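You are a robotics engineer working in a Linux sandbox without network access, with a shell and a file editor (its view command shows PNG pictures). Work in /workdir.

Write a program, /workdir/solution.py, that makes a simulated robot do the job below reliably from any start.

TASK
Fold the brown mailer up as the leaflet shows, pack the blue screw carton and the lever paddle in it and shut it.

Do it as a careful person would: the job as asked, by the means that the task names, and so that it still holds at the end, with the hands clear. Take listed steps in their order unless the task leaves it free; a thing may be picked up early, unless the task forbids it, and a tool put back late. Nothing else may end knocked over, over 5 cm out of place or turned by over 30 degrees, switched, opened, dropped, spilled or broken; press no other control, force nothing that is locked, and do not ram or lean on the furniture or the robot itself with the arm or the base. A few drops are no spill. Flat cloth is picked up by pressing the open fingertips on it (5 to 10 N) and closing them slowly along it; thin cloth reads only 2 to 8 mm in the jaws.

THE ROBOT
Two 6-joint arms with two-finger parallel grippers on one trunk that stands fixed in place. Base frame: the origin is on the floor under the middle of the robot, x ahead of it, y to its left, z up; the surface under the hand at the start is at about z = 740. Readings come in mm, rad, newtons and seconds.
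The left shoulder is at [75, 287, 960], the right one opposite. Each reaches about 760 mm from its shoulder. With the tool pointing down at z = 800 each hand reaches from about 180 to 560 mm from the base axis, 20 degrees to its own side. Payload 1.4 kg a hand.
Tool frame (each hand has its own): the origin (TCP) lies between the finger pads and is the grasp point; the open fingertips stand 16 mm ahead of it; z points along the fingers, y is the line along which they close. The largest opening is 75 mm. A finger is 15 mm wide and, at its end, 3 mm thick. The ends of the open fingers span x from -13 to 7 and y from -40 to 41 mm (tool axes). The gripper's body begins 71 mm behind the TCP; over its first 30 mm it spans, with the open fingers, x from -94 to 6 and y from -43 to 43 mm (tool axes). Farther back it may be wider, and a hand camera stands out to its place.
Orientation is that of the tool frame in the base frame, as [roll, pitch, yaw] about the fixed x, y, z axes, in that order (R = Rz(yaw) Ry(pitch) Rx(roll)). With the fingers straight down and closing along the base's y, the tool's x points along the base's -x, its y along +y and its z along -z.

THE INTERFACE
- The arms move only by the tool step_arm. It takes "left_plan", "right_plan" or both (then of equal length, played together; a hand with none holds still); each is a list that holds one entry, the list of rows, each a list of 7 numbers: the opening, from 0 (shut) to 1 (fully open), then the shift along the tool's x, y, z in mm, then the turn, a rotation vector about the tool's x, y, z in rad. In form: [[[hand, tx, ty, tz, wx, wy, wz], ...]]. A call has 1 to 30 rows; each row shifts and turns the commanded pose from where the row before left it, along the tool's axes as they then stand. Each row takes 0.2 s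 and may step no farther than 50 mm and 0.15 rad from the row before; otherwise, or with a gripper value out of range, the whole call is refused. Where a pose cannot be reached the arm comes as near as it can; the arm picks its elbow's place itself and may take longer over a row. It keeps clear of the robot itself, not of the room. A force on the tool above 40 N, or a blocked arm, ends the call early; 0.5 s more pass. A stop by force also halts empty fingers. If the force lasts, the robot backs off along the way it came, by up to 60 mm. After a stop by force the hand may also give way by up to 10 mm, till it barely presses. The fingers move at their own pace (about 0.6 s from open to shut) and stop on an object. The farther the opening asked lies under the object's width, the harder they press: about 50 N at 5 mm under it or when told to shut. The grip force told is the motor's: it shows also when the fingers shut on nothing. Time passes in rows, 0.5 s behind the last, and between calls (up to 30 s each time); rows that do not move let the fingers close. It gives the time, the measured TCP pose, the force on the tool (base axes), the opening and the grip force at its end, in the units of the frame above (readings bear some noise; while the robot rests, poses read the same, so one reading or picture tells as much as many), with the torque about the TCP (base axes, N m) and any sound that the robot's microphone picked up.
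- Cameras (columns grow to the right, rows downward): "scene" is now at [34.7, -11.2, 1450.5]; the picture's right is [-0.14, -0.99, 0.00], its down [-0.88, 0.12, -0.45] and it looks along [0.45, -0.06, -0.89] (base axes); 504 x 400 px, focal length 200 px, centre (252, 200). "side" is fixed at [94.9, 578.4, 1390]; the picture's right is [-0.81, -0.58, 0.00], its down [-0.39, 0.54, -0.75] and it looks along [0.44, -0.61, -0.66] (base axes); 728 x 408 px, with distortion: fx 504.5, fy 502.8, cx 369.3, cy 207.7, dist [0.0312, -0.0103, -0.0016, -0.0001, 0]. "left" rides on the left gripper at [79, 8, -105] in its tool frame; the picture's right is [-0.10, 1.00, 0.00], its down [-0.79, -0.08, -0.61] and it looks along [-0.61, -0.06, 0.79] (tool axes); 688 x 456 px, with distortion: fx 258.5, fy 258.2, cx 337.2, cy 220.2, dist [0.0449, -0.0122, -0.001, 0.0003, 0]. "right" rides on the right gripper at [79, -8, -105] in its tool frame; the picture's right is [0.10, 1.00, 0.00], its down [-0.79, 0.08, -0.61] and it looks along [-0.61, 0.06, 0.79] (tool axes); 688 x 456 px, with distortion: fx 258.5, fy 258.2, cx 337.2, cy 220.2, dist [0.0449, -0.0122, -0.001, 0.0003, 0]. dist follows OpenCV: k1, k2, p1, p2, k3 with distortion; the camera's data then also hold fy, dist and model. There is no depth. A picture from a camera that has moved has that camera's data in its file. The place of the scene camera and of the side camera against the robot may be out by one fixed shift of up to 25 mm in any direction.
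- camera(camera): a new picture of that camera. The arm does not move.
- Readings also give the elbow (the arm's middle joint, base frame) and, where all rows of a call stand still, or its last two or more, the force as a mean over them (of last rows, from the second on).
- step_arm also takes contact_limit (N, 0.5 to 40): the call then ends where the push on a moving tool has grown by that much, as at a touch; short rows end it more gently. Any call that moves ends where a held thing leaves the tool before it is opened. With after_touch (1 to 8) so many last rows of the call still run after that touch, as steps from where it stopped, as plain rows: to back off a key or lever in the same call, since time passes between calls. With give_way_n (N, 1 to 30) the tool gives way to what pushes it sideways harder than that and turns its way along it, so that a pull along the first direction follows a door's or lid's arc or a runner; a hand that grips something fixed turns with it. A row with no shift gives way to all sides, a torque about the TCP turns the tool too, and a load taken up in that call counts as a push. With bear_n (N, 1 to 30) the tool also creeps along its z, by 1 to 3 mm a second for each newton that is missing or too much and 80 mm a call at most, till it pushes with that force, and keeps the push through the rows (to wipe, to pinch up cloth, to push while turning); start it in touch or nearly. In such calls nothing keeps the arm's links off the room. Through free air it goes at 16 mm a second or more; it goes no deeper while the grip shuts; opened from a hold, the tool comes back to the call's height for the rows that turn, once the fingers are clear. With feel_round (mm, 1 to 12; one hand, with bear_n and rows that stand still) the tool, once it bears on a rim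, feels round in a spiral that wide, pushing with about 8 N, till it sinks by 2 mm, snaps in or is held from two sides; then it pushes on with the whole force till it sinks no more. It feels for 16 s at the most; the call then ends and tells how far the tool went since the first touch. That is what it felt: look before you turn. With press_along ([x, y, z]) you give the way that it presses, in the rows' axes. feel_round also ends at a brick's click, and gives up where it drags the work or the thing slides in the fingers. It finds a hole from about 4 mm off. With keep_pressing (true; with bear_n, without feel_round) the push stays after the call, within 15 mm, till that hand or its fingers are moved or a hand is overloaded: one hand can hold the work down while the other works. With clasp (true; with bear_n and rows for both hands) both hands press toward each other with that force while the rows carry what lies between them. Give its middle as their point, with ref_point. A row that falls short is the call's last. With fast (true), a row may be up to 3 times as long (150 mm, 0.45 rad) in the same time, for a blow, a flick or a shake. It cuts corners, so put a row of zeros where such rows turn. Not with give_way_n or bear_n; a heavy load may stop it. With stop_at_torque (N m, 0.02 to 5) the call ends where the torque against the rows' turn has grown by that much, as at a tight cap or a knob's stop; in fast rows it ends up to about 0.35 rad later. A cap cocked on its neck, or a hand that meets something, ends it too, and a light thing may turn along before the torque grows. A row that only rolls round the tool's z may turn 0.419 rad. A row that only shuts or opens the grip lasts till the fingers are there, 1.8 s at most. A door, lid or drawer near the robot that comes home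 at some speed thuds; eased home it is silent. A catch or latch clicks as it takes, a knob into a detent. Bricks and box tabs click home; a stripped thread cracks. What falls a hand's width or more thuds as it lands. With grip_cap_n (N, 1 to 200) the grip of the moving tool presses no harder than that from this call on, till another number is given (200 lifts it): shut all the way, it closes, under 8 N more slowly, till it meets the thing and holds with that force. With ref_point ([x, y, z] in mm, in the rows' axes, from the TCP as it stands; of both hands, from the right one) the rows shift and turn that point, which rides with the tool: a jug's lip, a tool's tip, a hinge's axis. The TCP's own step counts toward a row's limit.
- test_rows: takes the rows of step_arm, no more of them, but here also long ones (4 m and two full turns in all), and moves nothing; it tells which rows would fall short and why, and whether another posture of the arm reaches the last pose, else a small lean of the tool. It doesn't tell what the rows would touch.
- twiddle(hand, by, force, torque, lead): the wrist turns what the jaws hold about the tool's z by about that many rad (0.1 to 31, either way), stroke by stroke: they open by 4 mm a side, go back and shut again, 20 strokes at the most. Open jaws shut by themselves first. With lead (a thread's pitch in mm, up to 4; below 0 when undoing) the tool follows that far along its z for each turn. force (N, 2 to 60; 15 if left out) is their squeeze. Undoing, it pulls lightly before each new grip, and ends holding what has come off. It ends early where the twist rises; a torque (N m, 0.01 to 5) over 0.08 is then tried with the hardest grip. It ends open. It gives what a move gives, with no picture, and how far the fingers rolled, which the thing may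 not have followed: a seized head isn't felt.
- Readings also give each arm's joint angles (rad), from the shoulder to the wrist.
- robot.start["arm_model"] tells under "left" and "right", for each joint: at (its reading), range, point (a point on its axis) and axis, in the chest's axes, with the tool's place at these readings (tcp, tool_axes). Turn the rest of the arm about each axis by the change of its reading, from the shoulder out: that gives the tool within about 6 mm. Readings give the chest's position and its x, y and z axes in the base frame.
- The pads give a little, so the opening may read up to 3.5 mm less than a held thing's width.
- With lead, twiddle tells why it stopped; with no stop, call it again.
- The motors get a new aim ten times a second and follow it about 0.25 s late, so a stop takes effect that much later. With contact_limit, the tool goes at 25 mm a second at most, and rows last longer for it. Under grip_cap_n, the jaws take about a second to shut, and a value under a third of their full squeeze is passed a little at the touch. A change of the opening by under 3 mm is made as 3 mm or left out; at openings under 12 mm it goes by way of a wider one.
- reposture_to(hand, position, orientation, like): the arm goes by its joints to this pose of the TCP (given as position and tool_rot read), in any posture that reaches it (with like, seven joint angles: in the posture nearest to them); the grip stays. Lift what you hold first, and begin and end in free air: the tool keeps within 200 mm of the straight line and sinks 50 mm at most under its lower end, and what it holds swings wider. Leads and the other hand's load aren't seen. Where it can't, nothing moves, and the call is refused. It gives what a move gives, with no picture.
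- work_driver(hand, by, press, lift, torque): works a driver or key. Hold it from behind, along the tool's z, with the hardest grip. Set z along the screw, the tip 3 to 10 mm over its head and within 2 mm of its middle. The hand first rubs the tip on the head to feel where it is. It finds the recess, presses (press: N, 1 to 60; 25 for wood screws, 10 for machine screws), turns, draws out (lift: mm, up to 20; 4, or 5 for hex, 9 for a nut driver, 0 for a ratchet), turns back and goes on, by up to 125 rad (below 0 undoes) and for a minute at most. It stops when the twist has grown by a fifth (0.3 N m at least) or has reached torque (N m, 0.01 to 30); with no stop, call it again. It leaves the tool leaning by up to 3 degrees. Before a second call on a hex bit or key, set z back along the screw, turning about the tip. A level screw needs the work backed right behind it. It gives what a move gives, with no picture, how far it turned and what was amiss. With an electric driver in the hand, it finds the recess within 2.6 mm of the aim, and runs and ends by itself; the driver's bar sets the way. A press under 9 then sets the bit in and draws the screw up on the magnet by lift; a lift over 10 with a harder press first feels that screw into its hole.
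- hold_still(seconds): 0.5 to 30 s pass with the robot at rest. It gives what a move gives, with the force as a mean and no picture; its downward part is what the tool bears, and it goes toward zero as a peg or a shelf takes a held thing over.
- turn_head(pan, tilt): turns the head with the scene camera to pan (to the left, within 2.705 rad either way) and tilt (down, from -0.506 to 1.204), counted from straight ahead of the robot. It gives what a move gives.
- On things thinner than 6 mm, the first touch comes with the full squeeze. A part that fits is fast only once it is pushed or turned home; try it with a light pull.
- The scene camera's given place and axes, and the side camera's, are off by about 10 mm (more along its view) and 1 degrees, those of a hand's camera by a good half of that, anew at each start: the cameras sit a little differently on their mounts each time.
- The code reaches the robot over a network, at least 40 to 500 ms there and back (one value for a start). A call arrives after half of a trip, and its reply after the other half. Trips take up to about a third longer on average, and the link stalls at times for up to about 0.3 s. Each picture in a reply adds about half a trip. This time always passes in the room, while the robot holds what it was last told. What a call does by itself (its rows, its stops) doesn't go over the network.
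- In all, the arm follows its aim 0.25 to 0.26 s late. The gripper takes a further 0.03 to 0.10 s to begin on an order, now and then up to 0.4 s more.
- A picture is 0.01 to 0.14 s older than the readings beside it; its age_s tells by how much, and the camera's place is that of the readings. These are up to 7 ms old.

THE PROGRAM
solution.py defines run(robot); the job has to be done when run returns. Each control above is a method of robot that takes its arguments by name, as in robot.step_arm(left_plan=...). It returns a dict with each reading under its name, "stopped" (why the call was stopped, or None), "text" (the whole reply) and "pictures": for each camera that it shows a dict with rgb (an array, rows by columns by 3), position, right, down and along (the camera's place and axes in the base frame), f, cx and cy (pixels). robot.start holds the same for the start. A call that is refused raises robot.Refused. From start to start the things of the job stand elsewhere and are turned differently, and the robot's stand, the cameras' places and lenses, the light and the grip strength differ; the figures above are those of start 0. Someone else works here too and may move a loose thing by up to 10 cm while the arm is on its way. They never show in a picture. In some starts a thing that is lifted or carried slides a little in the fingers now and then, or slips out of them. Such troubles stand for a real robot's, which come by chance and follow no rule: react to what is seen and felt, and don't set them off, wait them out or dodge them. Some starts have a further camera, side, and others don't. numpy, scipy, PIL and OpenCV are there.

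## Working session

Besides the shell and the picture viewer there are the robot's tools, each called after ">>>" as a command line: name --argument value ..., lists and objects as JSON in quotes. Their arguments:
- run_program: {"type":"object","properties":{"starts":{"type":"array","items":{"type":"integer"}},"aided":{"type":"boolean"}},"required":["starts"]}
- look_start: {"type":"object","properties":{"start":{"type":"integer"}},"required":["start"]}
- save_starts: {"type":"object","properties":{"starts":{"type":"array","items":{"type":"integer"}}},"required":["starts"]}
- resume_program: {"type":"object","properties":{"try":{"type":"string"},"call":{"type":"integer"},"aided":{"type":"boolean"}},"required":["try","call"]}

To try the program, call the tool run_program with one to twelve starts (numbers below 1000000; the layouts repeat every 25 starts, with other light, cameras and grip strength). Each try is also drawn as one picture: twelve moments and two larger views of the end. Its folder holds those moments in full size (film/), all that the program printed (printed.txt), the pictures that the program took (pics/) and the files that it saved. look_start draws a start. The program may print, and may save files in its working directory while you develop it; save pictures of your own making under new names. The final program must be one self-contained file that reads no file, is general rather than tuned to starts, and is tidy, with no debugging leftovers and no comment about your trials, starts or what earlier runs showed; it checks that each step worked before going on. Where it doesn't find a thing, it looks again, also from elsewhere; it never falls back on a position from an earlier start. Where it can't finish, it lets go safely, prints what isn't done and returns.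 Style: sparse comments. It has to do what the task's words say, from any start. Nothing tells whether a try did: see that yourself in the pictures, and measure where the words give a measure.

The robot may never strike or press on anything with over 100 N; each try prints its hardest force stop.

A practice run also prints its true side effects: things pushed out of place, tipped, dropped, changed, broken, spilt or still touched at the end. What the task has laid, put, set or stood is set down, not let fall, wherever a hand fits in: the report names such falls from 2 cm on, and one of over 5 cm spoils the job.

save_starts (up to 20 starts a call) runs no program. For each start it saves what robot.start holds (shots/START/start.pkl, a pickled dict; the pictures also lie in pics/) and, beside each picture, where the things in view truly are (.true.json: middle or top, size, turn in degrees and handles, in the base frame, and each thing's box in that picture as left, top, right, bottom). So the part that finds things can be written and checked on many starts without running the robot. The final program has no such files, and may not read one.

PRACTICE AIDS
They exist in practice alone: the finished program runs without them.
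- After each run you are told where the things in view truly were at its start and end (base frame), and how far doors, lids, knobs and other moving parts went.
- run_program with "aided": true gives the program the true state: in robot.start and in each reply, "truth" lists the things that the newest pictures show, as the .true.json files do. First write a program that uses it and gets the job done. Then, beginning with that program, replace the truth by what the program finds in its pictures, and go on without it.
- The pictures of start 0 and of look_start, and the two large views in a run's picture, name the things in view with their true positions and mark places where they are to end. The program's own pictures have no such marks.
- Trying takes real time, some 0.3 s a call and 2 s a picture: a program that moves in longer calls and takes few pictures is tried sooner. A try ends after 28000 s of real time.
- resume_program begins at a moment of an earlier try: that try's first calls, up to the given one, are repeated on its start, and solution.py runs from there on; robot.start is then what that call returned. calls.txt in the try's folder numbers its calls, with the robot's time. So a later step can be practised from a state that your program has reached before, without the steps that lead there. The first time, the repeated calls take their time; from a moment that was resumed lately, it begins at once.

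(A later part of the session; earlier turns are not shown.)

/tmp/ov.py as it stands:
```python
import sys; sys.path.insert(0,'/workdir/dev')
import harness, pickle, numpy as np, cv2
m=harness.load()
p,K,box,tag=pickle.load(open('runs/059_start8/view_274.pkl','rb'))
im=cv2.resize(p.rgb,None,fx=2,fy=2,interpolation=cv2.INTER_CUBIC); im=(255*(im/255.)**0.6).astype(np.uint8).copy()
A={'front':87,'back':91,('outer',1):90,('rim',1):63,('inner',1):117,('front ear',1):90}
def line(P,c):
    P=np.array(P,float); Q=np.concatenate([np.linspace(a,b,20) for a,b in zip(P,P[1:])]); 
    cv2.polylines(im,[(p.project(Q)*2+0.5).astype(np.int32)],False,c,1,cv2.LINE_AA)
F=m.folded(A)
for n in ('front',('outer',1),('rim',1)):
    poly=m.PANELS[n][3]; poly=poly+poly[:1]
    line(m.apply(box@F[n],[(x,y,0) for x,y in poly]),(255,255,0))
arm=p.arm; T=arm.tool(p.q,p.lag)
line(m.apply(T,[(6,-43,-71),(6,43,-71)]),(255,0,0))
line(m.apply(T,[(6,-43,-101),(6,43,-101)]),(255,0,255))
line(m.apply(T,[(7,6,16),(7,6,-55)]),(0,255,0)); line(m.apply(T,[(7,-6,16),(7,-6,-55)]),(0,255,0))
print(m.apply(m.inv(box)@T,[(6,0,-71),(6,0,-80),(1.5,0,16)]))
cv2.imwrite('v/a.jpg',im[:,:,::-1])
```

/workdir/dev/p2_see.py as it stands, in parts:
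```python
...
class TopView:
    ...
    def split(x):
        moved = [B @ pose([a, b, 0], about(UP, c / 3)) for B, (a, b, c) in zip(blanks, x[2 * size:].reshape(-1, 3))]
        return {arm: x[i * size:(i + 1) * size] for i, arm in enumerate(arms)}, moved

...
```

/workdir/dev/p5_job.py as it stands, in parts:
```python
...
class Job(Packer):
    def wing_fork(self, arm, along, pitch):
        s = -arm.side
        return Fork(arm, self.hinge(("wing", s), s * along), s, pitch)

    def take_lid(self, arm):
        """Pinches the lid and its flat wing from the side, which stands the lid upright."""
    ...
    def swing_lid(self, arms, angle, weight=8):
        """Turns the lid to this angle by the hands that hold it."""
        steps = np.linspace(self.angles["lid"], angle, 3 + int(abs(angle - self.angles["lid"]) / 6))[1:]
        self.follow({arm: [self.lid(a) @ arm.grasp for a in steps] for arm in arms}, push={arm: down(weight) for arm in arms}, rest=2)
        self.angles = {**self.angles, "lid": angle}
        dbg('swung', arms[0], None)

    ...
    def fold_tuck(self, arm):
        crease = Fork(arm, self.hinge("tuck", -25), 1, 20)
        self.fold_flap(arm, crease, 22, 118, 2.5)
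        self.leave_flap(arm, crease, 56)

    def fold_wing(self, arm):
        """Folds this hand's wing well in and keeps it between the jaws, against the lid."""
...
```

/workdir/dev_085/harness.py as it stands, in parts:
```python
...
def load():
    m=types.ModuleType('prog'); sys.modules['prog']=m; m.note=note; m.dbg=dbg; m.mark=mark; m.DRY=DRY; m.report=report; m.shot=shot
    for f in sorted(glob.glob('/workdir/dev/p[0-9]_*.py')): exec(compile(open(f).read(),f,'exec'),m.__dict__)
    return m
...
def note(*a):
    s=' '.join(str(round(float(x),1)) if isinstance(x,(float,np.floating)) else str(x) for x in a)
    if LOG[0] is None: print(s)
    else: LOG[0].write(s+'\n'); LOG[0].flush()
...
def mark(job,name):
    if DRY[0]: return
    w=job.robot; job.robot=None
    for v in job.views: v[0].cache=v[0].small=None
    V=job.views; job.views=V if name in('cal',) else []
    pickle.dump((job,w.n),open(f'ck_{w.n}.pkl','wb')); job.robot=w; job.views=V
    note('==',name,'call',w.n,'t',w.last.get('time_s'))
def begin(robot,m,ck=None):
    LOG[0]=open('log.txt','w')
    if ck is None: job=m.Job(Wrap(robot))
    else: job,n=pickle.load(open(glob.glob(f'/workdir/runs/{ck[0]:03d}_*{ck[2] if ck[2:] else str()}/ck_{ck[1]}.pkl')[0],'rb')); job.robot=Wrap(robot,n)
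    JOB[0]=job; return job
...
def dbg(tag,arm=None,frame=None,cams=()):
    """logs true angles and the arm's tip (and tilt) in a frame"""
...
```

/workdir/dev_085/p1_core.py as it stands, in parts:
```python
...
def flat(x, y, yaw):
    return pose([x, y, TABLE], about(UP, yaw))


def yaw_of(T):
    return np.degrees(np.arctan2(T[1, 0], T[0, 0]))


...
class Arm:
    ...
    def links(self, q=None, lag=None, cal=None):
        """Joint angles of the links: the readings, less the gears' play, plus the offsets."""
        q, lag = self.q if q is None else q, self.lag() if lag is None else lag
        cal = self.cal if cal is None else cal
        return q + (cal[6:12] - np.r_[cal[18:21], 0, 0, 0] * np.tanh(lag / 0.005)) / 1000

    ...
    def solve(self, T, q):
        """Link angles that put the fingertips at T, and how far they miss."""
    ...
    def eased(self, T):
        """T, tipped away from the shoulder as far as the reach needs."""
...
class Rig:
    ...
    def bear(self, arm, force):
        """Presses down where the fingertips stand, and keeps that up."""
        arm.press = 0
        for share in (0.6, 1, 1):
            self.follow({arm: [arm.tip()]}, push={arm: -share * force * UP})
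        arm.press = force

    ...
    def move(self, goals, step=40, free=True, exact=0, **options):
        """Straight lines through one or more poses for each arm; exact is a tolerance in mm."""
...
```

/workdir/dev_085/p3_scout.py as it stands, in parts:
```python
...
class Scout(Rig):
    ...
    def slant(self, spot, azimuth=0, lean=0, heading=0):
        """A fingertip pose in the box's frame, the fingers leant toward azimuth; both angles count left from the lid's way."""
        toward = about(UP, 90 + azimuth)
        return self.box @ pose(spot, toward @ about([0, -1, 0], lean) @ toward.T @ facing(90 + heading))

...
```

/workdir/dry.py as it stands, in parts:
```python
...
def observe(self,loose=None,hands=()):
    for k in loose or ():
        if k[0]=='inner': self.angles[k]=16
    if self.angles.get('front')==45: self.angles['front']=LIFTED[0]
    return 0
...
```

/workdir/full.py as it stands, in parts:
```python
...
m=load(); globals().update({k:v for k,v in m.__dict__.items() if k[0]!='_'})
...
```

```bash
cd /workdir && python b.py 91_2 14-15 190 | head -90
```

```text
== fold the wings and the tuck flap call 392 t 807.3
#396 astride | box -0 -0 -0 |  | tip -15 0 -23 off -1 0 -1 F -4 -7 2 o75 g0
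#398 lid pinched | box 1 2 1 |  | tip -12 2 2 off 2 2 2 F -3 -4 10 o2 g31
#399 swung | box -1 0 -0 | back=91 lid=25 | tip -74 38 97 off -3 -2 -1 F 7 1 -20 o2 g30
#400 obs err [-0.3  0.4] 0.6 moved [-1.3  0.5] 0.2 share 74  | 
#404 arc 33 53 1.0 | box 0 -1 -1 | tuck flap=33 | tip 45 -5 1 off 3 -5 7 F 4 -1 8 o55 g0
#405 arc 66 45 1.0 | box 0 -1 -1 | lid=26 tuck flap=69 | tip 18 -3 13 off 1 -3 4 F -6 10 -11 o55 g0
#406 arc 100 42 1.0 | box 0 -0 -1 | tuck flap=104 | tip -7 -3 14 off -1 -3 5 F -6 11 -16 o56 g0
#407 arc 120 38 1.0 | box 2 1 0 | tuck flap=122 | tip -19 -5 5 off -2 -5 1 F -8 12 -19 o56 g1
#409 left | box 2 2 0 | tuck flap=67 | tip 63 -4 -2 off 12 1 -7 F 8 5 -3 o56 g0
#411 swung | box 1 2 0 tilt 1 | lid=-3 | tip -73 59 99 off -3 2 -2 F 2 8 -10 o2 g30
#415 obs err [-0.4  1.3] -0.2 moved [0.  1.9] 0.3 share 88  | 
#419 arc 8 49 1.0 | box -2 -3 -2 | Rwing=8 | tip 48 6 -21 off -2 6 -0 F -22 1 39 o55 g0
#420 arc 32 47 1.0 | box -3 -6 -4 | Lwing=3 Rwing=18 | tip 40 6 -3 off 5 6 -4 F -36 0 45 o55 g0
#421 arc 48 34 1.0 | box -6 -9 -5 | Lwing=6 | tip 23 10 -3 off 5 10 -12 F -17 -6 14 o55 g0
#422 arc 72 27 1.4 | box -7 -11 -7 | Rwing=15 | tip 8 9 -2 off 2 9 -13 F -18 -5 18 o55 g0
#423 arc 111 22 1.4 | box -7 -11 -7 | Rwing=17 | tip -8 12 -8 off 3 12 -16 F -23 -8 24 o55 g0
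#425 wing in | box -6 -9 -5 | Rwing=13 | tip -26 9 -1 off -2 9 -3 F -17 -6 19 o0 g32
#430 left | box -6 -8 -4 tilt 11 | lid=19 Rwing=15 | tip 68 8 7 off 4 1 1 F 1 4 -9 o30 g0
#431 obs err [1.7 8.8] -0.8 moved [-3.3  1.1] -4.6 share 82  | 
#437 arc 11 49 1.0 | box -1 -11 2 tilt 11 | lid=21 Rwing=17 | tip 48 -2 -19 off -2 -2 2 F -5 -2 16 o56 g0
#438 arc 55 52 1.0 | box 9 -23 10 tilt 11 | Lwing=2 lid=24 Rwing=18 | tip 30 4 14 off -4 4 12 F -7 -5 15 o56 g0
#439 arc 93 46 1.0 | box 11 -28 13 tilt 11 |  | tip -2 1 18 off -4 1 8 F -3 4 -12 o56 g0
#440 arc 128 34 1.0 | box 12 -28 14 tilt 11 |  | tip -21 -3 -1 off -4 -3 -5 F -9 5 -8 o56 g0
#442 wing in | box 12 -29 14 tilt 11 |  | tip -20 6 6 off 4 6 4 F -3 4 -12 o0 g37
#444 left | box 6 -34 9 | lid=7 Rwing=8 | tip 95 -87 -4 off 3 4 -9 F -3 -2 13 o30 g0
#445 obs err [-0.5  1. ] -0.1 moved [  5.4 -33.4] 8.7 share 76  | 
FAILED fold the wings and the tuck flap the left hand cannot reach [372.  58. 840.]
#451 obs err [-0.5  0.9] -0.2 moved [-0.1 -0.1] -0.1 share 77 tuck flap:68/67 lid:9/7 | 
== fold the wings and the tuck flap call 451 t 915.1
#454 astride | box 1 -1 0 |  | tip -15 -0 -22 off -1 -0 -1 F -12 9 -11 o75 g0
#456 lid pinched | box 1 4 -1 |  | tip -13 -1 -2 off 1 -1 -2 F -2 -4 12 o2 g30
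#457 swung | box -3 3 0 | lid=26 | tip -74 39 99 off -4 -2 -3 F 7 -3 -19 o2 g30
#458 obs err [0.9 0.3] -0.2 moved [-1.9  3.2] -0.0 share 88  | 
#462 arc 42 57 1.0 | box -1 -0 0 |  | tip 42 -8 10 off 1 -8 16 F 4 3 4 o56 g0
#463 arc 84 54 1.0 | box -1 -0 0 | tuck flap=86 | tip 6 -7 25 off -5 -7 15 F -5 11 -16 o56 g0
#464 arc 119 44 1.0 | box 1 4 2 | Lwing=-2 tuck flap=116 | tip -21 -9 11 off -4 -9 7 F -5 10 -18 o56 g1
#466 left | box 0 5 2 | tuck flap=67 | tip 58 -11 4 off 9 -2 -7 F 10 10 -10 o56 g0
#468 swung | box -0 3 0 tilt 1 | lid=-2 | tip -74 61 103 off -4 -0 -2 F 5 8 -14 o2 g30
#472 obs err [-0.   0.1] 0.7 moved [-1.3  3. ] -0.1 share 73  | 
#478 arc 9 50 1.0 | box -0 -1 -1 | Rwing=11 | tip 49 8 -20 off -1 8 1 F -33 -1 41 o56 g0
#479 arc 33 45 1.0 | box -3 -5 -4 | Lwing=2 Rwing=21 | tip 38 8 -3 off 4 8 -5 F -43 -1 48 o56 g0
#480 arc 51 37 1.0 | box -4 -6 -4 | Rwing=32 | tip 23 7 1 off 6 7 -8 F -20 -5 13 o56 g0
#481 arc 61 28 1.0 | box -5 -7 -5 | Lwing=5 | tip 14 9 -4 off 9 9 -14 F -26 -6 19 o56 g0
#482 arc 87 21 1.4 | box -7 -9 -6 | Rwing=17 | tip 1 12 -7 off 4 12 -17 F -26 -7 23 o56 g0
#483 arc 103 13 1.4 | box -6 -7 -5 |  | tip -3 12 -15 off 14 12 -19 F -45 -5 51 o56 g0
#484 arc 150 31 1.4 | box -8 -12 -7 | Lwing=6 Rwing=15 | tip -27 25 -13 off -10 25 -16 F -46 -5 57 o56 g0
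#486 wing in | box -6 -7 -4 | Lwing=4 | tip -24 5 2 off -0 5 -1 F -12 -5 10 o0 g0
#491 left | box -6 -7 -4 tilt 6 | lid=8 Rwing=16 | tip 69 8 8 off 5 3 2 F 2 3 -12 o30 g0
#492 obs err [0.9 5.1] 0.3 moved [-4.3 -2.1] -3.3 share 68  | 
#496 arc 11 51 1.0 | box 2 -9 3 tilt 7 | lid=10 Rwing=19 | tip 50 -2 -18 off -0 -2 3 F -9 -1 14 o56 g0
#497 arc 45 48 1.0 | box 8 -19 9 tilt 7 | Lwing=2 lid=12 Rwing=23 | tip 33 0 6 off 0 0 4 F -10 -0 13 o56 g0
#498 arc 81 41 1.0 | box 12 -22 12 tilt 6 |  | tip 7 -3 12 off -2 -3 1 F -12 11 -11 o56 g0
#499 arc 124 30 1.0 | box 12 -22 12 tilt 6 |  | tip -17 -6 -3 off -2 -6 -8 F -12 8 -10 o56 g0
#501 wing in | box 12 -22 12 tilt 7 |  | tip -18 5 2 off 6 5 -0 F -6 7 -10 o0 g20
#503 left | box 9 -27 9 | lid=7 Rwing=15 | tip 104 -84 -2 off 2 5 -7 F -0 -3 3 o30 g0
#504 obs err [-0.1 -0.1] 0.3 moved [  8.9 -26.9] 8.9 share 79  | 
FAILED fold the wings and the tuck flap the left hand cannot reach [346.  55. 842.]
#510 obs err [-0.1 -0.2] 0.2 moved [ 0.  -0.1] -0.1 share 77 tuck flap:65/67 lid:9/7 | 
== fold the wings and the tuck flap call 510 t 1023.4
#515 astride | box 0 0 -0 |  | tip -13 -0 -24 off 1 -0 -2 F -12 11 -7 o75 g0
#517 lid pinched | box 1 5 -0 | lid=2 | tip -12 -2 -2 off 2 -2 -2 F -2 -3 8 o2 g28
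#518 swung | box -3 4 -0 | lid=26 | tip -76 38 101 off -6 -3 -2 F 6 -5 -29 o2 g27
#519 obs err [-0.3 -0.4] 0.6 moved [-3.1  3.8] 0.4 share 79  | 
#523 arc 40 58 1.0 | box 0 0 -1 |  | tip 44 -6 9 off 2 -6 15 F 2 2 6 o56 g0
#524 arc 84 56 1.0 | box 0 0 -1 | tuck flap=85 | tip 6 -8 28 off -7 -8 17 F -4 10 -16 o56 g0
#525 arc 118 44 1.0 | box 1 5 2 | Lwing=-2 tuck flap=115 | tip -20 -7 11 off -4 -7 7 F -6 9 -17 o56 g1
#527 left | box -0 6 1 | tuck flap=67 | tip 60 -9 3 off 11 -2 -7 F 7 6 -3 o56 g0
#529 swung | box -1 5 0 tilt 5 | lid=3 | tip -75 64 105 off -5 3 -1 F 7 9 -17 o2 g27
#533 obs err [0.8 3.2] 0.8 moved [-0.6  8.4] 1.3 share 77  | 
#539 arc 10 50 1.0 | box -1 -4 -1 tilt 4 |  | tip 49 6 -19 off -1 6 2 F -34 -0 42 o56 g0
#540 arc 36 45 1.0 | box -3 -7 -3 tilt 4 | Rwing=30 | tip 37 8 -1 off 3 8 -3 F -44 -1 52 o56 g0
#541 arc 61 39 1.0 | box -4 -7 -4 tilt 4 | Lwing=2 Rwing=52 | tip 19 9 6 off 3 9 -4 F -33 0 38 o56 g0
#542 arc 94 34 1.0 | box -4 -6 -3 tilt 4 | Rwing=94 | tip -3 6 6 off 1 6 -4 F -18 -5 17 o56 g0
#543 arc 118 32 1.0 | box -4 -5 -3 tilt 4 | Rwing=126 | tip -15 7 0 off 2 7 -3 F -40 -1 47 o56 g0
#545 wing in | box -3 -4 -1 tilt 6 | lid=5 Rwing=172 | tip -19 6 2 off 5 6 -0 F -22 -6 19 o5 g20
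#550 left | box -3 -3 -1 tilt 10 | lid=8 | tip 71 5 1 off 5 1 5 F -3 0 8 o30 g0
#551 obs err [0.  7.4] 0.6 moved [-2.6  4.8] -0.3 share 69  | 
#557 arc 4 55 1.0 | box -0 -8 -1 tilt 11 | Lwing=12 | tip 55 -0 -24 off 5 -0 -3 F -8 -0 16 o56 g0
#558 arc 32 48 1.0 | box -0 -8 -1 tilt 11 | Lwing=39 | tip 41 -1 -3 off 4 -1 -1 F -9 3 13 o56 g0
#559 arc 59 40 1.0 | box 1 -9 -1 tilt 11 | Lwing=68 | tip 21 -1 6 off 2 -1 -3 F -18 19 -8 o56 g0
#560 arc 89 39 1.0 | box 1 -9 -1 tilt 11 | Lwing=95 | tip 1 1 11 off 2 1 1 F -14 12 -9 o56 g0
#561 arc 115 34 1.0 | box -1 -7 -2 tilt 11 | Lwing=119 | tip -15 1 3 off 2 1 -1 F -15 10 -10 o56 g1
#563 wing in | box 1 -10 0 tilt 14 | Lwing=172 lid=12 | tip -18 3 0 off 6 3 -2 F -10 12 -9 o5 g21
FAILED fold the wings and the tuck flap the right hand cannot reach [447. -90. 853.]
#570 obs err [-0.8  0. ] 0.7 moved [-8.4 30. ] -4.9 share 87 tuck flap:48/53 lid:3/2 | back=90 Lwing=100 Rwing=104 tuck flap=53
== fold the wings and the tuck flap call 570 t 1133.2
#575 astride | box 10 5 -5 | lid=2 | tip -12 1 -23 off 2 1 -2 F -5 4 -10 o74 g0
#577 lid pinched | box 13 5 -6 |  | tip -14 -2 -4 off -0 -2 -4 F -4 -4 16 o0 g0
#578 swung | box 13 5 -6 |  | tip -90 19 61 off -22 -25 -43 F 9 -4 -18 o0 g0
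```

```bash
cd /workdir && python b.py 91_0 14-14 150 | sed -n 2,40p; python b.py 91_4 14-14 150 | sed -n 10,22p; python b.py 91_2 12-13 170; python b.py 91_0 12-12 170; grep gauge runs/091_start*/log.txt; ls runs/091_start2 | tr '\n' ' ' | cut -c1-1500
```

```text
#437 astride | box 0 -0 -0 |  | tip -15 -0 -21 off -1 -0 1 F -4 8 1 o75 g0
#439 lid pinched | box 2 4 1 | lid=-2 | tip -13 1 -1 off 1 1 -1 F -1 -4 12 o2 g31
#440 swung | box -2 1 1 | back=91 lid=22 | tip -72 39 97 off -3 -3 -2 F 6 -3 -19 o2 g31
#441 obs err [0.6 0.9] 0.0 moved [-1.1  1.9] 0.5 share 81  | 
#446 arc 36 47 1.0 | box -1 -1 -1 | lid=24 tuck flap=42 | tip 38 -2 -0 off -4 -2 6 F -2 -0 8 o56 g0
#447 arc 70 43 1.0 | box -1 -1 -1 | tuck flap=75 | tip 15 -2 12 off -1 -2 2 F -6 5 -8 o56 g0
#448 arc 107 41 1.0 | box -1 -1 -1 | tuck flap=110 | tip -12 -3 11 off -3 -3 3 F -6 6 -13 o56 g0
#450 left | box -1 -1 -1 | tuck flap=60 | tip 62 -4 8 off 4 -1 -3 F 8 2 1 o56 g0
#452 swung | box 1 1 -0 tilt 1 | lid=-4 | tip -71 60 100 off -2 -0 -3 F 1 11 -11 o2 g31
#456 obs err [0.2 1.2] 0.2 moved [0.9 2.2] 0.2 share 89  | 
#459 arc 9 49 1.0 | box -1 -3 -2 | Lwing=2 Rwing=12 | tip 48 -1 -20 off -2 -1 1 F -10 5 25 o56 g0
#460 arc 38 47 1.0 | box -2 -4 -2 | Rwing=35 | tip 37 -1 1 off 3 -1 -0 F -14 5 21 o56 g0
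#461 arc 70 40 1.0 | box -2 -4 -2 | Rwing=71 | tip 14 2 9 off -0 2 -1 F 2 -0 -8 o56 g0
#462 arc 103 36 1.0 | box -1 -3 -1 | Rwing=107 | tip -8 2 7 off 1 2 -1 F 6 0 -16 o56 g0
#463 arc 123 34 1.0 | box -1 -3 -1 | Rwing=127 | tip -19 2 1 off -2 2 -3 F -5 -1 -9 o56 g0
#465 wing in | box -1 -3 -1 | Rwing=172 | tip -21 -1 4 off 3 -1 1 F 1 -1 -10 o5 g19
#470 left | box -1 -3 -1 |  | tip 62 5 3 off 2 -2 -1 F 8 3 -19 o30 g0
#471 obs err [0.4 1. ] 0.5 moved [-1.  -2.1] -0.7 share 88  | 
#474 arc 7 51 1.0 | box -0 -1 -1 | Lwing=15 | tip 51 2 -22 off 1 2 -0 F -1 -4 11 o56 g0
#475 arc 39 48 1.0 | box -0 -1 -1 | Lwing=46 | tip 37 2 2 off 2 2 2 F -2 -4 11 o56 g0
#476 arc 72 41 1.0 | box -0 -1 -1 | Lwing=79 | tip 13 -1 11 off -1 -1 1 F -4 5 -11 o56 g0
#477 arc 108 38 1.0 | box -0 -0 -1 | Lwing=112 | tip -12 -1 8 off -2 -1 0 F -5 3 -17 o56 g0
  [ 478 STOP row 7 (left hand): HELD; the comman forces before [-8.4, 2.1, 1.3] [0.7, -1.5, 15.6] after [-0.8, 0.4, -0.5] [-2.4, 0.9, 0.5] ]
  [ 479 STOP row 2 (left hand): HELD; the comman forces before [-0.8, 0.4, -0.5] [-2.4, 0.9, 0.5] after [-0.5, 0.5, -0.8] [-0.8, 0.3, 0.6] ]
#484 wing in | box -0 -1 -2 | Lwing=172 | tip -18 4 -1 off 6 4 -3 F -2 3 -13 o5 g24
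#486 left | box 4 6 2 | Rwing=104 | tip 56 -4 -0 off 4 3 -3 F 18 1 -22 o30 g0
#487 obs err [-0.   0.8] 0.6 moved [4.2 6.3] 3.0 share 91  | 
#488 swung | box 4 0 1 | lid=42 | tip -62 20 97 off -3 -3 -3 F 4 -2 -14 o4 g20
#489 obs err [ 1.  -0.6] 0.4 moved [ 5.3 -0. ] 1.9 share 89  | 
END 14@908 172 103 60 42
#400 left | box 1 -1 -0 | tuck flap=69 | tip 48 -2 2 off -2 -1 0 F 8 -1 1 o56 g0
#402 swung | box 2 1 -0 | lid=-5 | tip -69 61 103 off -1 -0 -2 F 1 13 -10 o2 g33
#406 obs err [-0.3  1.5] 0.7 moved [2.1 2.6] 0.4 share 88  | 
#410 arc 14 51 1.0 | box -1 -3 -2 | Rwing=16 | tip 50 -8 -16 off -0 -8 5 F -9 6 19 o56 g0
#411 arc 46 48 1.0 | box -1 -3 -2 | Lwing=2 Rwing=48 | tip 33 -6 7 off 2 -6 3 F -15 5 22 o56 g0
#412 arc 79 39 1.0 | box -1 -3 -2 | Rwing=85 | tip 8 2 11 off -0 2 -0 F 12 1 -19 o56 g0
#413 arc 117 38 1.0 | box 0 -2 -1 | Rwing=122 | tip -17 0 6 off -3 0 1 F 2 -0 -12 o56 g0
#415 wing in | box 0 -2 -1 | Rwing=172 | tip -20 -7 3 off 4 -7 1 F -2 1 -3 o5 g21
#420 left | box -1 -2 -1 |  | tip 59 4 0 off -1 -0 -1 F 9 1 -15 o30 g0
#421 obs err [-0.3  0.9] -0.2 moved [-1.1 -1.4] -0.9 share 88  | 
#425 arc 6 50 1.0 | box 0 -1 0 | Lwing=15 | tip 50 -4 -23 off -1 -4 -2 F -0 -3 15 o56 g0
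#426 arc 34 46 1.0 | box 0 -1 0 | Lwing=40 | tip 38 -3 -2 off 1 -3 -2 F -3 -4 15 o56 g0
#427 arc 66 40 1.0 | box 0 -1 0 | Lwing=72 | tip 16 -3 9 off -0 -3 -1 F -3 3 -14 o56 g0
== pack the screw carton call 335 t 706.0
filled 0
filled 0
#345 picked | box 1 -0 -0 |  | tip -0 6 9 off -0 6 4 F 4 -2 -13 o45 g12
#351 set | box 1 -0 -0 |  | tip -37 5 10 off -1 -2 -2 F 6 3 -7 o45 g12
#355 obs err [0.1 0.2] 0.4 moved [-3.5 -1.5] -1.0 share 98  | 
filled 3804
END 12@741
== pack the lever paddle call 356 t 741.1
filled 3816
filled 3824
#366 picked | box -0 -0 -0 |  | tip 12 9 8 off 0 9 3 F -7 -14 -4 o0 g10
FAILED pack the lever paddle the jaws missed the lever paddle
#372 obs err [0.1 0.1] 0.4 moved [ 0.  -0.1] 0.0 share 96 tuck flap:21/21 lid:-21/-21 | 
== pack the lever paddle call 372 t 771.4
filled 3820
filled 3804
#383 picked | box -0 -0 -0 |  | tip 15 9 8 off 3 9 3 F -4 -14 -4 o36 g17
#387 set | box -0 -0 -0 |  | tip 24 22 15 off -2 -0 4 F -2 3 -7 o36 g17
#391 obs err [0. 0.] 0.4 moved [-0.1 -0.1] -0.0 share 97  | 
filled 5572
END 13@807
== pack the screw carton call 375 t 727.1
filled 0
filled 0
#390 picked | box -1 -1 -1 |  | tip 1 -0 5 off 1 -0 0 F 1 2 -7 o0 g38
FAILED pack the screw carton the jaws missed the screw carton
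#396 obs err [0.5 0.8] 0.7 moved [-0.   0.1] -0.0 share 97 tuck flap:24/21 lid:-21/-20 | 
== pack the screw carton call 396 t 757.5
filled 0
filled 0
#405 picked | box -1 -1 -1 |  | tip 0 2 6 off 0 2 1 F 3 -2 -9 o45 g12
#411 set | box -1 -1 -1 |  | tip -32 7 8 off 0 -1 -1 F -1 -1 -7 o45 g12
#415 obs err [0.6 0.3] 0.5 moved [-0.9 -0.4] -0.3 share 99  | 
filled 4268
END 12@789
runs/091_start0/log.txt:gauge [-10.8  -5. ] -0.7 edge 230.0
runs/091_start1/log.txt:gauge [13.6 -3.3] 0.0 edge 254.0
runs/091_start2/log.txt:gauge [-6.7  1.5] -0.2 edge 233.0
runs/091_start4/log.txt:gauge [-7.7 -2.6] -0.4 edge 236.0
calls.txt ck_106.pkl ck_128.pkl ck_149.pkl ck_158.pkl ck_194.pkl ck_229.pkl ck_293.pkl ck_335.pkl ck_356.pkl ck_372.pkl ck_392.pkl ck_43.pkl ck_451.pkl ck_510.pkl ck_570.pkl ck_58.pkl ck_60.pkl ck_62.pkl ck_624.pkl ck_64.pkl ck_645.pkl ck_82.pkl ck_91.pkl film film.png log.txt obs_113.pkl obs_128.pkl obs_149.pkl obs_158.pkl obs_166.pkl obs_170.pkl obs_174.pkl obs_177.pkl obs_191.pkl obs_194.pkl obs_202.pkl obs_206.pkl obs_210.pkl obs_213.pkl obs_226.pkl obs_229.pkl obs_238.pkl obs_253.pkl obs_263.pkl obs_270.pkl obs_275.pkl obs_293.pkl obs_300.pkl obs_302.pkl obs_315.pkl obs_320.pkl obs_335.pkl obs_355.pkl obs_372.pkl obs_391.pkl obs_400.pkl obs_415.pkl obs_42.pkl obs_431.pkl obs_445.pkl obs_451.pkl obs_458.pkl obs_472.pkl obs_492.pkl obs_504.pkl obs_510.pkl obs_519.pkl obs_533.pkl obs_551.pkl obs_570.pkl obs_579.pkl obs_593.pkl obs_610.pkl obs_622.pkl obs_624.pkl obs_645.pkl obs_66.pkl obs_82.pkl obs_91.pkl obs_93.pkl pics printed.txt sheet0.jpg sheet1.jpg sheet2.jpg sheet3.jpg sheet4.jpg solution.py 
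```

```bash
cd /workdir && grep -n search runs/091_start0/log.txt | tail -12; grep -n search runs/091_start2/log.txt | tail -8; ls runs/091_start2/pics | tail -30 | tr '\n' ' '; ls runs/091_start2/film; ls runs/091_start2/pics | grep side; ls runs/091_start0/pics | grep side;  ls runs/091_start4/pics | grep side
```

```text
19:search lever paddle 84 [ 394. -464.] 180.0
26:search screw carton 85 [313. 532.] 0.0
30:search lever paddle 84 [ 394. -461.] 180.0
192:search screw carton 86 [313. 532.] 0.0
193:search screw carton 70 [377. 542.] 176.0
194:search screw carton 72 [408.  544.5] 0.0
195:search screw carton 73 [461.5 542.5] 0.0
196:search screw carton 69 [459.5 543.5] 0.0
203:search screw carton 82 [385. 457.] 0.0
204:search screw carton 92 [390.5 459.5] 0.0
214:search lever paddle 85 [ 394. -464.] 180.0
215:search lever paddle 81 [ 396.5 -463. ] -176.0
22:search screw carton 81 [382. 454.] 0.0
26:search lever paddle 87 [ 523. -407.] -68.0
174:search screw carton 81 [382. 454.] 0.0
175:search screw carton 78 [393.5 458. ] 4.0
185:search lever paddle 86 [ 523. -407.] -68.0
186:search lever paddle 85 [ 530. -409.] -68.0
193:search lever paddle 82 [ 433. -419.] -76.0
194:search lever paddle 84 [ 438.5 -421. ] -80.0
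492_scene.json 492_scene.png 506_scene.json 506_scene.png 526_scene.json 526_scene.png 538_scene.json 538_scene.png 544_scene.json 544_scene.png 553_scene.json 553_scene.png 567_scene.json 567_scene.png 585_scene.json 585_scene.png 604_scene.json 604_scene.png 613_scene.json 613_scene.png 627_scene.json 627_scene.png 644_scene.json 644_scene.png 656_scene.json 656_scene.png 658_scene.json 658_scene.png 679_scene.json 679_scene.png 00_0s.png
01_124s.png
02_368s.png
03_542s.png
04_710s.png
05_772s.png
06_808s.png
07_915s.png
08_1042s.png
09_1151s.png
10_1226s.png
11_1276s.png
000_side.json
000_side.png
000_side.json
000_side.png
000_side.json
000_side.png
```

View /workdir/runs/091_start2/film.png

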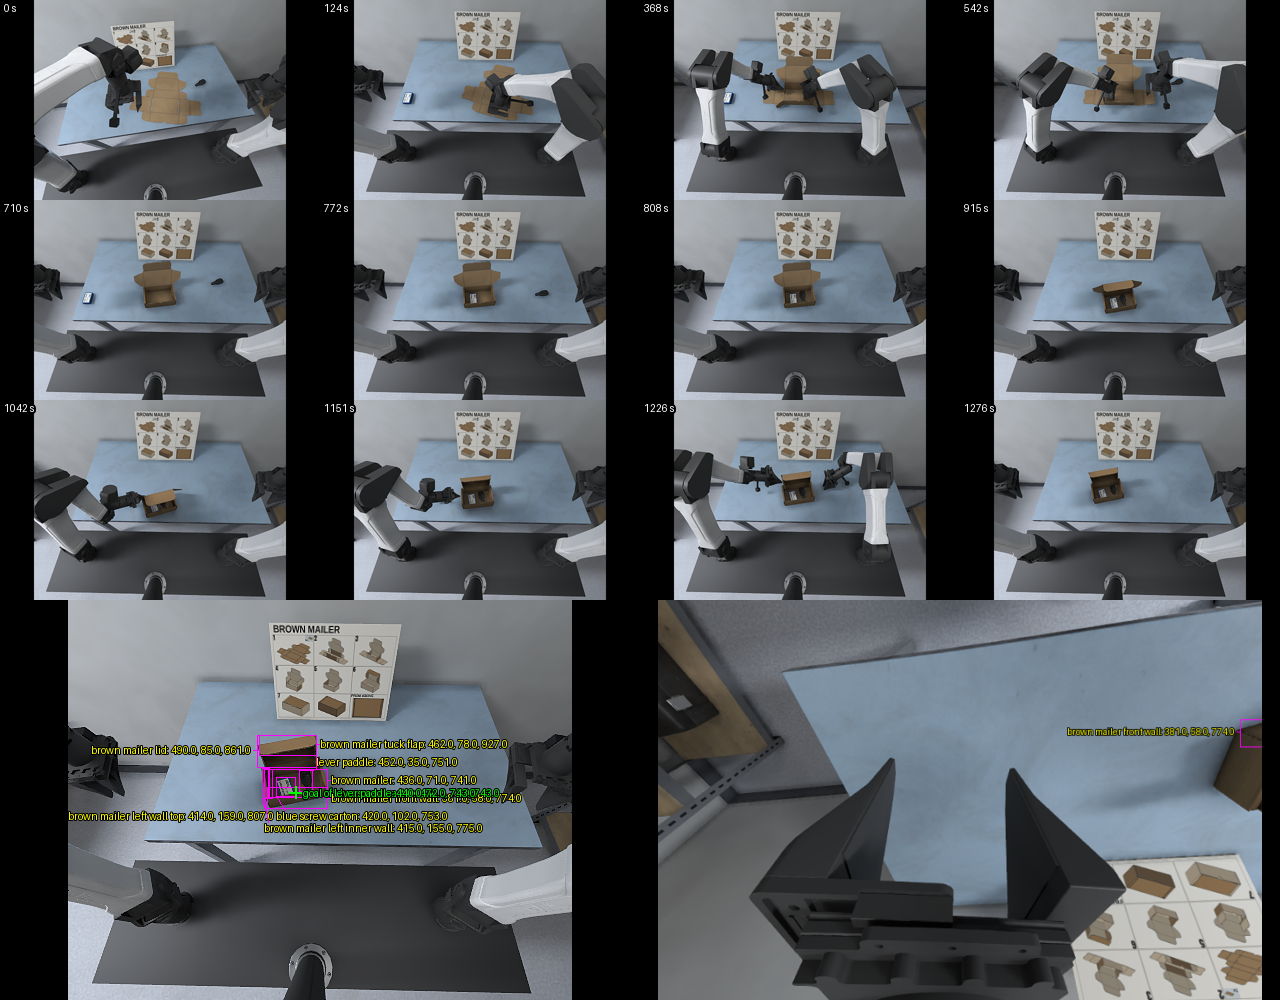

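```bash
cd /workdir && sed -n 8,31p runs/091_start0/log.txt | cut -c1-160; sed -n 188,206p runs/091_start0/log.txt | cut -c1-160; grep -n "" runs/091_start0/calls.txt | sed -n 376,392p | cut -c1-100; ls runs/091_start0/pics | grep left.png | tail -12 | tr '\n' ' '; cat dev/ov.py
```

```text
search screw carton 92 [399.5 278. ] 152.0
#50 picked | box 0 0 0 |  | tip 0 -1 5 off 0 -1 -0 F -2 3 -6 o45 g11
#54 set | box 0 0 0 |  | tip -423 227 6 off 0 0 1 F 3 -0 -8 o45 g12
search screw carton 85 [313. 532.] 0.0
END 0.0@99
STEP 0.2
== move the lever paddle aside call 58 t 99.4
search lever paddle 88 [ 382. -341.] -112.0
search lever paddle 83 [ 383. -340.] -112.0
#65 picked | box 0 0 0 |  | tip 12 1 4 off 0 1 -1 F 2 3 -5 o36 g18
#69 set | box 0 0 0 |  | tip 378 -233 6 off 2 1 1 F 0 -2 -8 o36 g19
search lever paddle 84 [ 394. -464.] 180.0
END 0.2@126
STEP 0.4
== move the mailer within reach call 73 t 126.4
END 0.4@126
STEP 0.6
== move the screw carton aside call 73 t 126.4
search screw carton 85 [313. 532.] 0.0
END 0.6@129
STEP 0.8
== move the lever paddle aside call 75 t 129.2
search lever paddle 84 [ 394. -461.] 180.0
END 0.8@131
STEP 12
== pack the screw carton call 375 t 727.1
filled 0
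filled 0
search screw carton 86 [313. 532.] 0.0
search screw carton 70 [377. 542.] 176.0
search screw carton 72 [408.  544.5] 0.0
search screw carton 73 [461.5 542.5] 0.0
search screw carton 69 [459.5 543.5] 0.0
#390 picked | box -1 -1 -1 |  | tip 1 -0 5 off 1 -0 0 F 1 2 -7 o0 g38
FAILED pack the screw carton the jaws missed the screw carton
#396 obs err [0.5 0.8] 0.7 moved [-0.   0.1] -0.0 share 97 tuck flap:24/21 lid:-21/-20 | 
== pack the screw carton call 396 t 757.5
filled 0
filled 0
search screw carton 82 [385. 457.] 0.0
search screw carton 92 [390.5 459.5] 0.0
#405 picked | box -1 -1 -1 |  | tip 0 2 6 off 0 2 1 F 3 -2 -9 o45 g12
#411 set | box -1 -1 -1 |  | tip -32 7 8 off 0 -1 -1 F -1 -1 -7 o45 g12
376:376 728.2 s camera
377:377 728.5 s camera
378:378 729.9 s step_arm
379:379 730.1 s camera
380:380 732.2 s step_arm
381:381 732.4 s camera
382:382 733.9 s step_arm
383:383 734.1 s camera
384:384 735.4 s step_arm
385:385 735.6 s camera
386:386 737.1 s step_arm
387:387 737.3 s camera
388:388 739.0 s step_arm
389:389 740.5 s step_arm
390:390 746.0 s step_arm
391:391 748.3 s step_arm
392:392 750.4 s step_arm
018_left.png 020_left.png 023_left.png 025_left.png 058_left.png 252_left.png 389_left.png 416_left.png 418_left.png 420_left.png 422_left.png 437_left.png """ov.py RUN_START:N ... -> v/s.jpg : crops of saved observations round the box"""
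import sys,glob,pickle,cv2; sys.path.insert(0,'/workdir/dev')
import harness, numpy as np; m=harness.load()
def get(a):
    r,n=a.split(':'); r,s=r.split('_'); return pickle.load(open(f'/workdir/runs/{int(r):03d}_start{s}/obs_{n}.pkl','rb'))
def crop(p,box,half=130):
    if p.arm: return cv2.resize(p.rgb[20:400,64:624],(560,380))
    u,v=p.project(box[:3,3]+[0,0,40]); k=half*0.26; M=np.array([[280/k,0,280-u*280/k],[0,280/k,190-v*280/k]]); return cv2.warpAffine(p.rgb,M,(560,380),flags=cv2.INTER_CUBIC)
def sheet(ims,name='/workdir/v/s.jpg',cols=3):
    cols=min(cols,len(ims)); ims=ims+[ims[0]*0]*(-len(ims)%cols); cv2.imwrite(name,np.vstack([np.hstack(ims[i:i+cols]) for i in range(0,len(ims),cols)])[:,:,::-1],[1,88])
if __name__=='__main__':
    ims=[]
    for a in sys.argv[1:]:
        P,K,box,*_=get(a)
        for p in P:
            im=(255*(crop(p,box,200)/255.)**.75).astype(np.uint8); cv2.putText(im,a,(5,20),0,.6,(255,255,0),2); ims.append(im)
    sheet(ims)
```

```bash
cd /workdir && python - <<'E'
import cv2,glob,numpy as np
d='runs/091_start0/pics/'
print([f.split('/')[-1] for f in sorted(glob.glob(d+'*.png')) if 405<=int(f.split('/')[-1][:3])<=440])
a=cv2.imread(d+'414_scene.png') if glob.glob(d+'414_scene.png') else None
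fs=[f for f in sorted(glob.glob(d+'*.png')) if 414<=int(f.split('/')[-1][:3])<=420]
ims=[cv2.resize(cv2.imread(f),(640,460)) for f in fs[:4]]
while len(ims)<4: ims.append(ims[0]*0)
cv2.imwrite('v/s.jpg',np.vstack([np.hstack(ims[:2]),np.hstack(ims[2:])]))
E
```

```text
['410_scene.png', '411_scene.png', '412_scene.png', '414_scene.png', '416_left.png', '418_left.png', '420_left.png', '422_left.png', '431_scene.png', '432_scene.png', '433_scene.png', '435_scene.png', '437_left.png']
```

View /workdir/v/s.jpg

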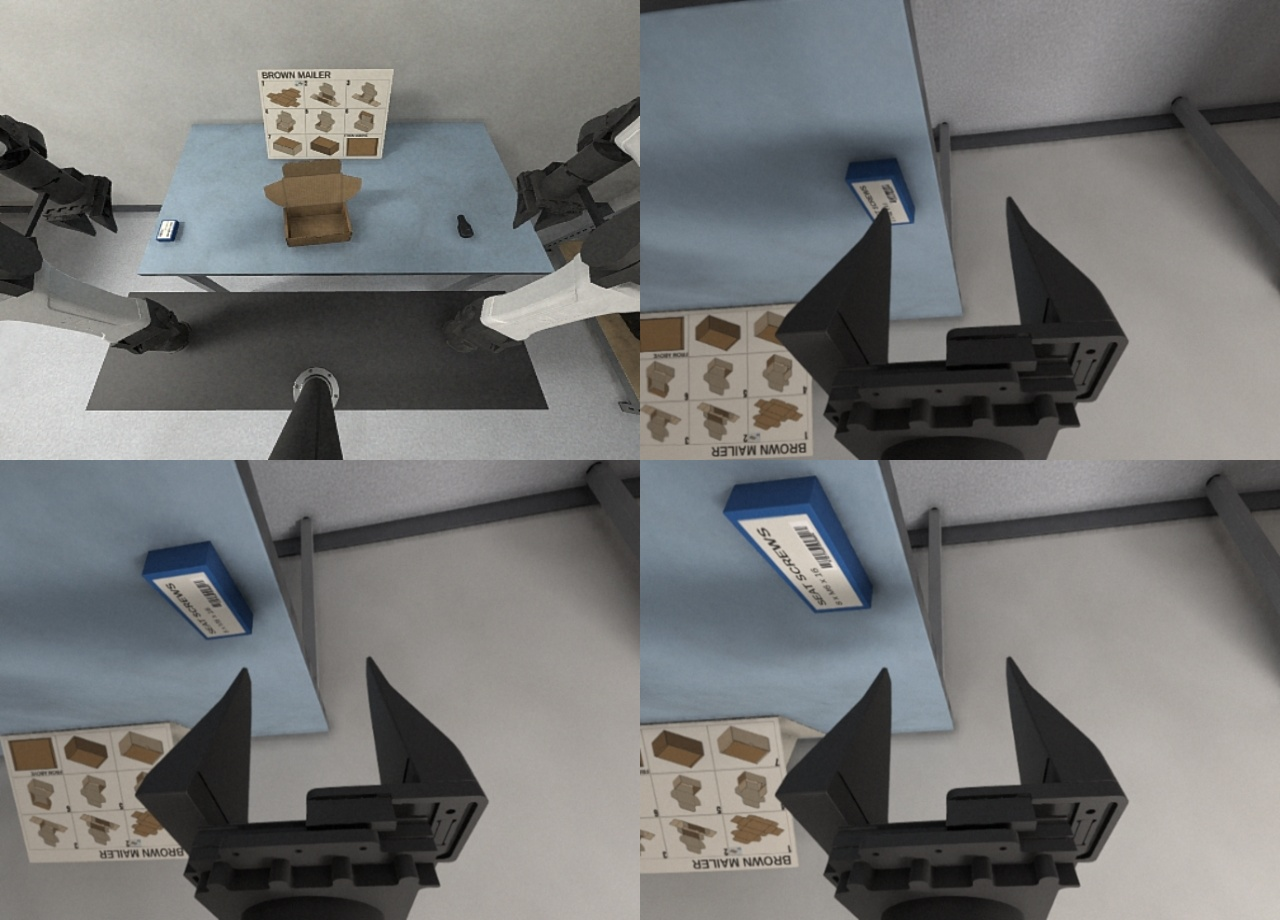

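```bash
cd /workdir && cat > /tmp/a.py <<'E'
import sys,pickle,glob; sys.path.insert(0,'/workdir/dev')
import harness, numpy as np; m=harness.load()
np.set_printoptions(precision=2)
for r,cks in (('091_start2',(158,194,229,293,335,392)),('091_start0',None),('091_start4',None),('091_start1',None)):
    L=[l for l in open(f'runs/{r}/log.txt') if l.startswith('==')]
    out=[]
    for l in L:
        if any(k in l for k in ('ears','roll','pack the screw','wings','shut')):
            n=int(l.split('call')[1].split()[0]); j,_=pickle.load(open(f'runs/{r}/ck_{n}.pkl','rb')); out.append(f"{l[3:14]}:{j.box[0,3]:.0f},{j.box[1,3]:.0f},{m.yaw_of(j.box):.0f}")
    print(r,' | '.join(out[:8]))
j,_=pickle.load(open('runs/091_start2/ck_392.pkl','rb'))
print(j.right.range.T)
j.angles['lid']=-4
for yaw in (-76,-83,-90,-97):
  for x in (400,430):
    j.box=m.flat(x,0,yaw)
    for arm in j.arms:
        c=j.wing_fork(arm,-18,-17)
        print(yaw,x,arm.name,*[(lambda q:f"{q[0]} {q[1]:.1f}")(arm.solve(c(*st),arm.links())) for st in ((45,-20,-78,56),(-20,30,-90,56))])
E
python /tmp/a.py
```

```text
091_start2 fold the le:405,-1,-90 | fold the ri:405,-1,-91 | roll the ri:404,-3,-90 | roll the le:394,-6,-82 | pack the sc:394,-5,-82 | fold the wi:392,-2,-83 | fold the wi:361,-4,-78 | fold the wi:339,-8,-73
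091_start0 fold the le:400,0,-89 | fold the ri:400,-0,-90 | roll the ri:399,0,-91 | roll the le:392,-6,-83 | pack the sc:392,-4,-84 | pack the sc:392,-4,-84 | fold the wi:392,-4,-84 | shut the li:401,-11,-79
091_start4 fold the le:401,2,-90 | fold the ri:402,2,-91 | roll the ri:401,2,-91 | roll the le:391,-0,-85 | pack the sc:392,1,-85 | fold the wi:391,-2,-84 | shut the li:406,-12,-79
091_start1 fold the le:400,-2,-89 | fold the ri:399,-3,-89 | roll the ri:399,-5,-85 | roll the le:390,-15,-77 | roll the le:389,-14,-77 | roll the le:389,-14,-76 | roll the le:388,-15,-76 | roll the le:388,-14,-75
[[-2.58 -1.54  0.03 -1.54  0.03 -2.06]
 [ 3.02  2.06  3.05  1.54  3.11  2.06]]
-76 400 left [-0.01  0.51  2.26 -0.54  0.51 -0.5 ] 0.0 [ 0.19  0.52  2.23 -0.54  0.49 -0.49] 0.0
-76 400 right [ 0.08  1.02  1.12  0.94  0.3  -1.42] 0.0 [ 0.22  1.    1.16  1.16  0.29 -1.67] 0.0
-76 430 left [-0.    0.58  2.12 -0.48  0.51 -0.49] 0.0 [ 0.17  0.59  2.09 -0.45  0.48 -0.51] 0.0
-76 430 right [ 0.07  1.19  0.9   1.12  0.3  -1.44] 41.4 [ 0.2   1.17  0.9   1.36  0.29 -1.71] 26.3
-83 400 left [ 0.    0.59  2.05 -0.28  0.43 -0.66] 0.0 [ 0.18  0.58  2.05 -0.25  0.39 -0.68] 0.0
-83 400 right [ 0.05  0.82  1.53  0.46  0.32 -1.13] 0.0 [ 0.2   0.79  1.55  0.62  0.29 -1.3 ] 0.0
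-83 430 left [ 0.    0.67  1.9  -0.21  0.43 -0.66] 0.0 [ 0.17  0.66  1.89 -0.15  0.39 -0.71] 0.0
-83 430 right [ 0.05  0.93  1.32  0.57  0.32 -1.14] 0.0 [ 0.19  0.91  1.33  0.77  0.29 -1.34] 0.0
-90 400 left [ 0.02  0.7   1.8   0.05  0.36 -0.87] 0.0 [ 0.18  0.68  1.82  0.14  0.32 -0.96] 0.0
-90 400 right [ 0.02  0.67  1.83  0.05  0.37 -0.87] 0.0 [ 0.19  0.65  1.85  0.13  0.33 -0.95] 0.0
-90 430 left [ 0.02  0.79  1.63  0.14  0.36 -0.87] 0.0 [ 0.17  0.77  1.64  0.26  0.32 -0.99] 0.0
-90 430 right [ 0.02  0.77  1.66  0.14  0.37 -0.88] 0.0 [ 0.18  0.75  1.67  0.25  0.33 -0.99] 0.0
-97 400 left [ 0.05  0.85  1.49  0.47  0.32 -1.13] 0.0 [ 0.19  0.82  1.51  0.64  0.28 -1.31] 0.0
-97 400 right [ 0.01  0.57  2.08 -0.27  0.44 -0.66] 0.0 [ 0.19  0.56  2.08 -0.25  0.4  -0.69] 0.0
-97 430 left [ 0.04  0.96  1.27  0.58  0.31 -1.14] 0.0 [ 0.18  0.94  1.28  0.79  0.28 -1.36] 0.0
-97 430 right [ 0.01  0.65  1.93 -0.2   0.43 -0.67] 0.0 [ 0.17  0.64  1.92 -0.15  0.39 -0.71] 0.0
```

```bash
cd /workdir && cat > solution.py <<'E'
import sys; sys.path.insert(0,'/workdir/dev')
from harness import *
m=load(); globals().update({k:v for k,v in m.__dict__.items() if k[0]!='_'})
@guard
def run(robot):
    j=begin(robot,m,(91,392,2))
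    import harness
    def d(tag,arm=None,frame=None,cams=()):
        harness.dbg(tag,arm,frame,('right','side','left') if tag.startswith('arc') and j.angles.get('tuck')==65 else cams)
        if arm is not None and tag.startswith('arc'): note('   lag',np.round(arm.lag()*1000),'q',np.round(arm.q*100),'force',j.robot.last['right_contact_force'],j.robot.last['left_contact_force'], 'left lag',np.round(j.left.lag()*1000))
    m.dbg=d
    left,right=j.arms
    j.take_lid(left); j.swing_lid([left],25); left.press=10; j.observe(); j.fold_tuck(right)
    j.move({right: right.eased(j.slant([170, 20, 200], 80, 45, 90))}); j.swing_lid([left],-4); j.bear(left,14); j.angles['tuck']=65; j.observe()
    mark(j,'wing')
    j.fold_wing(right)
E
```

```text
(no output)
```

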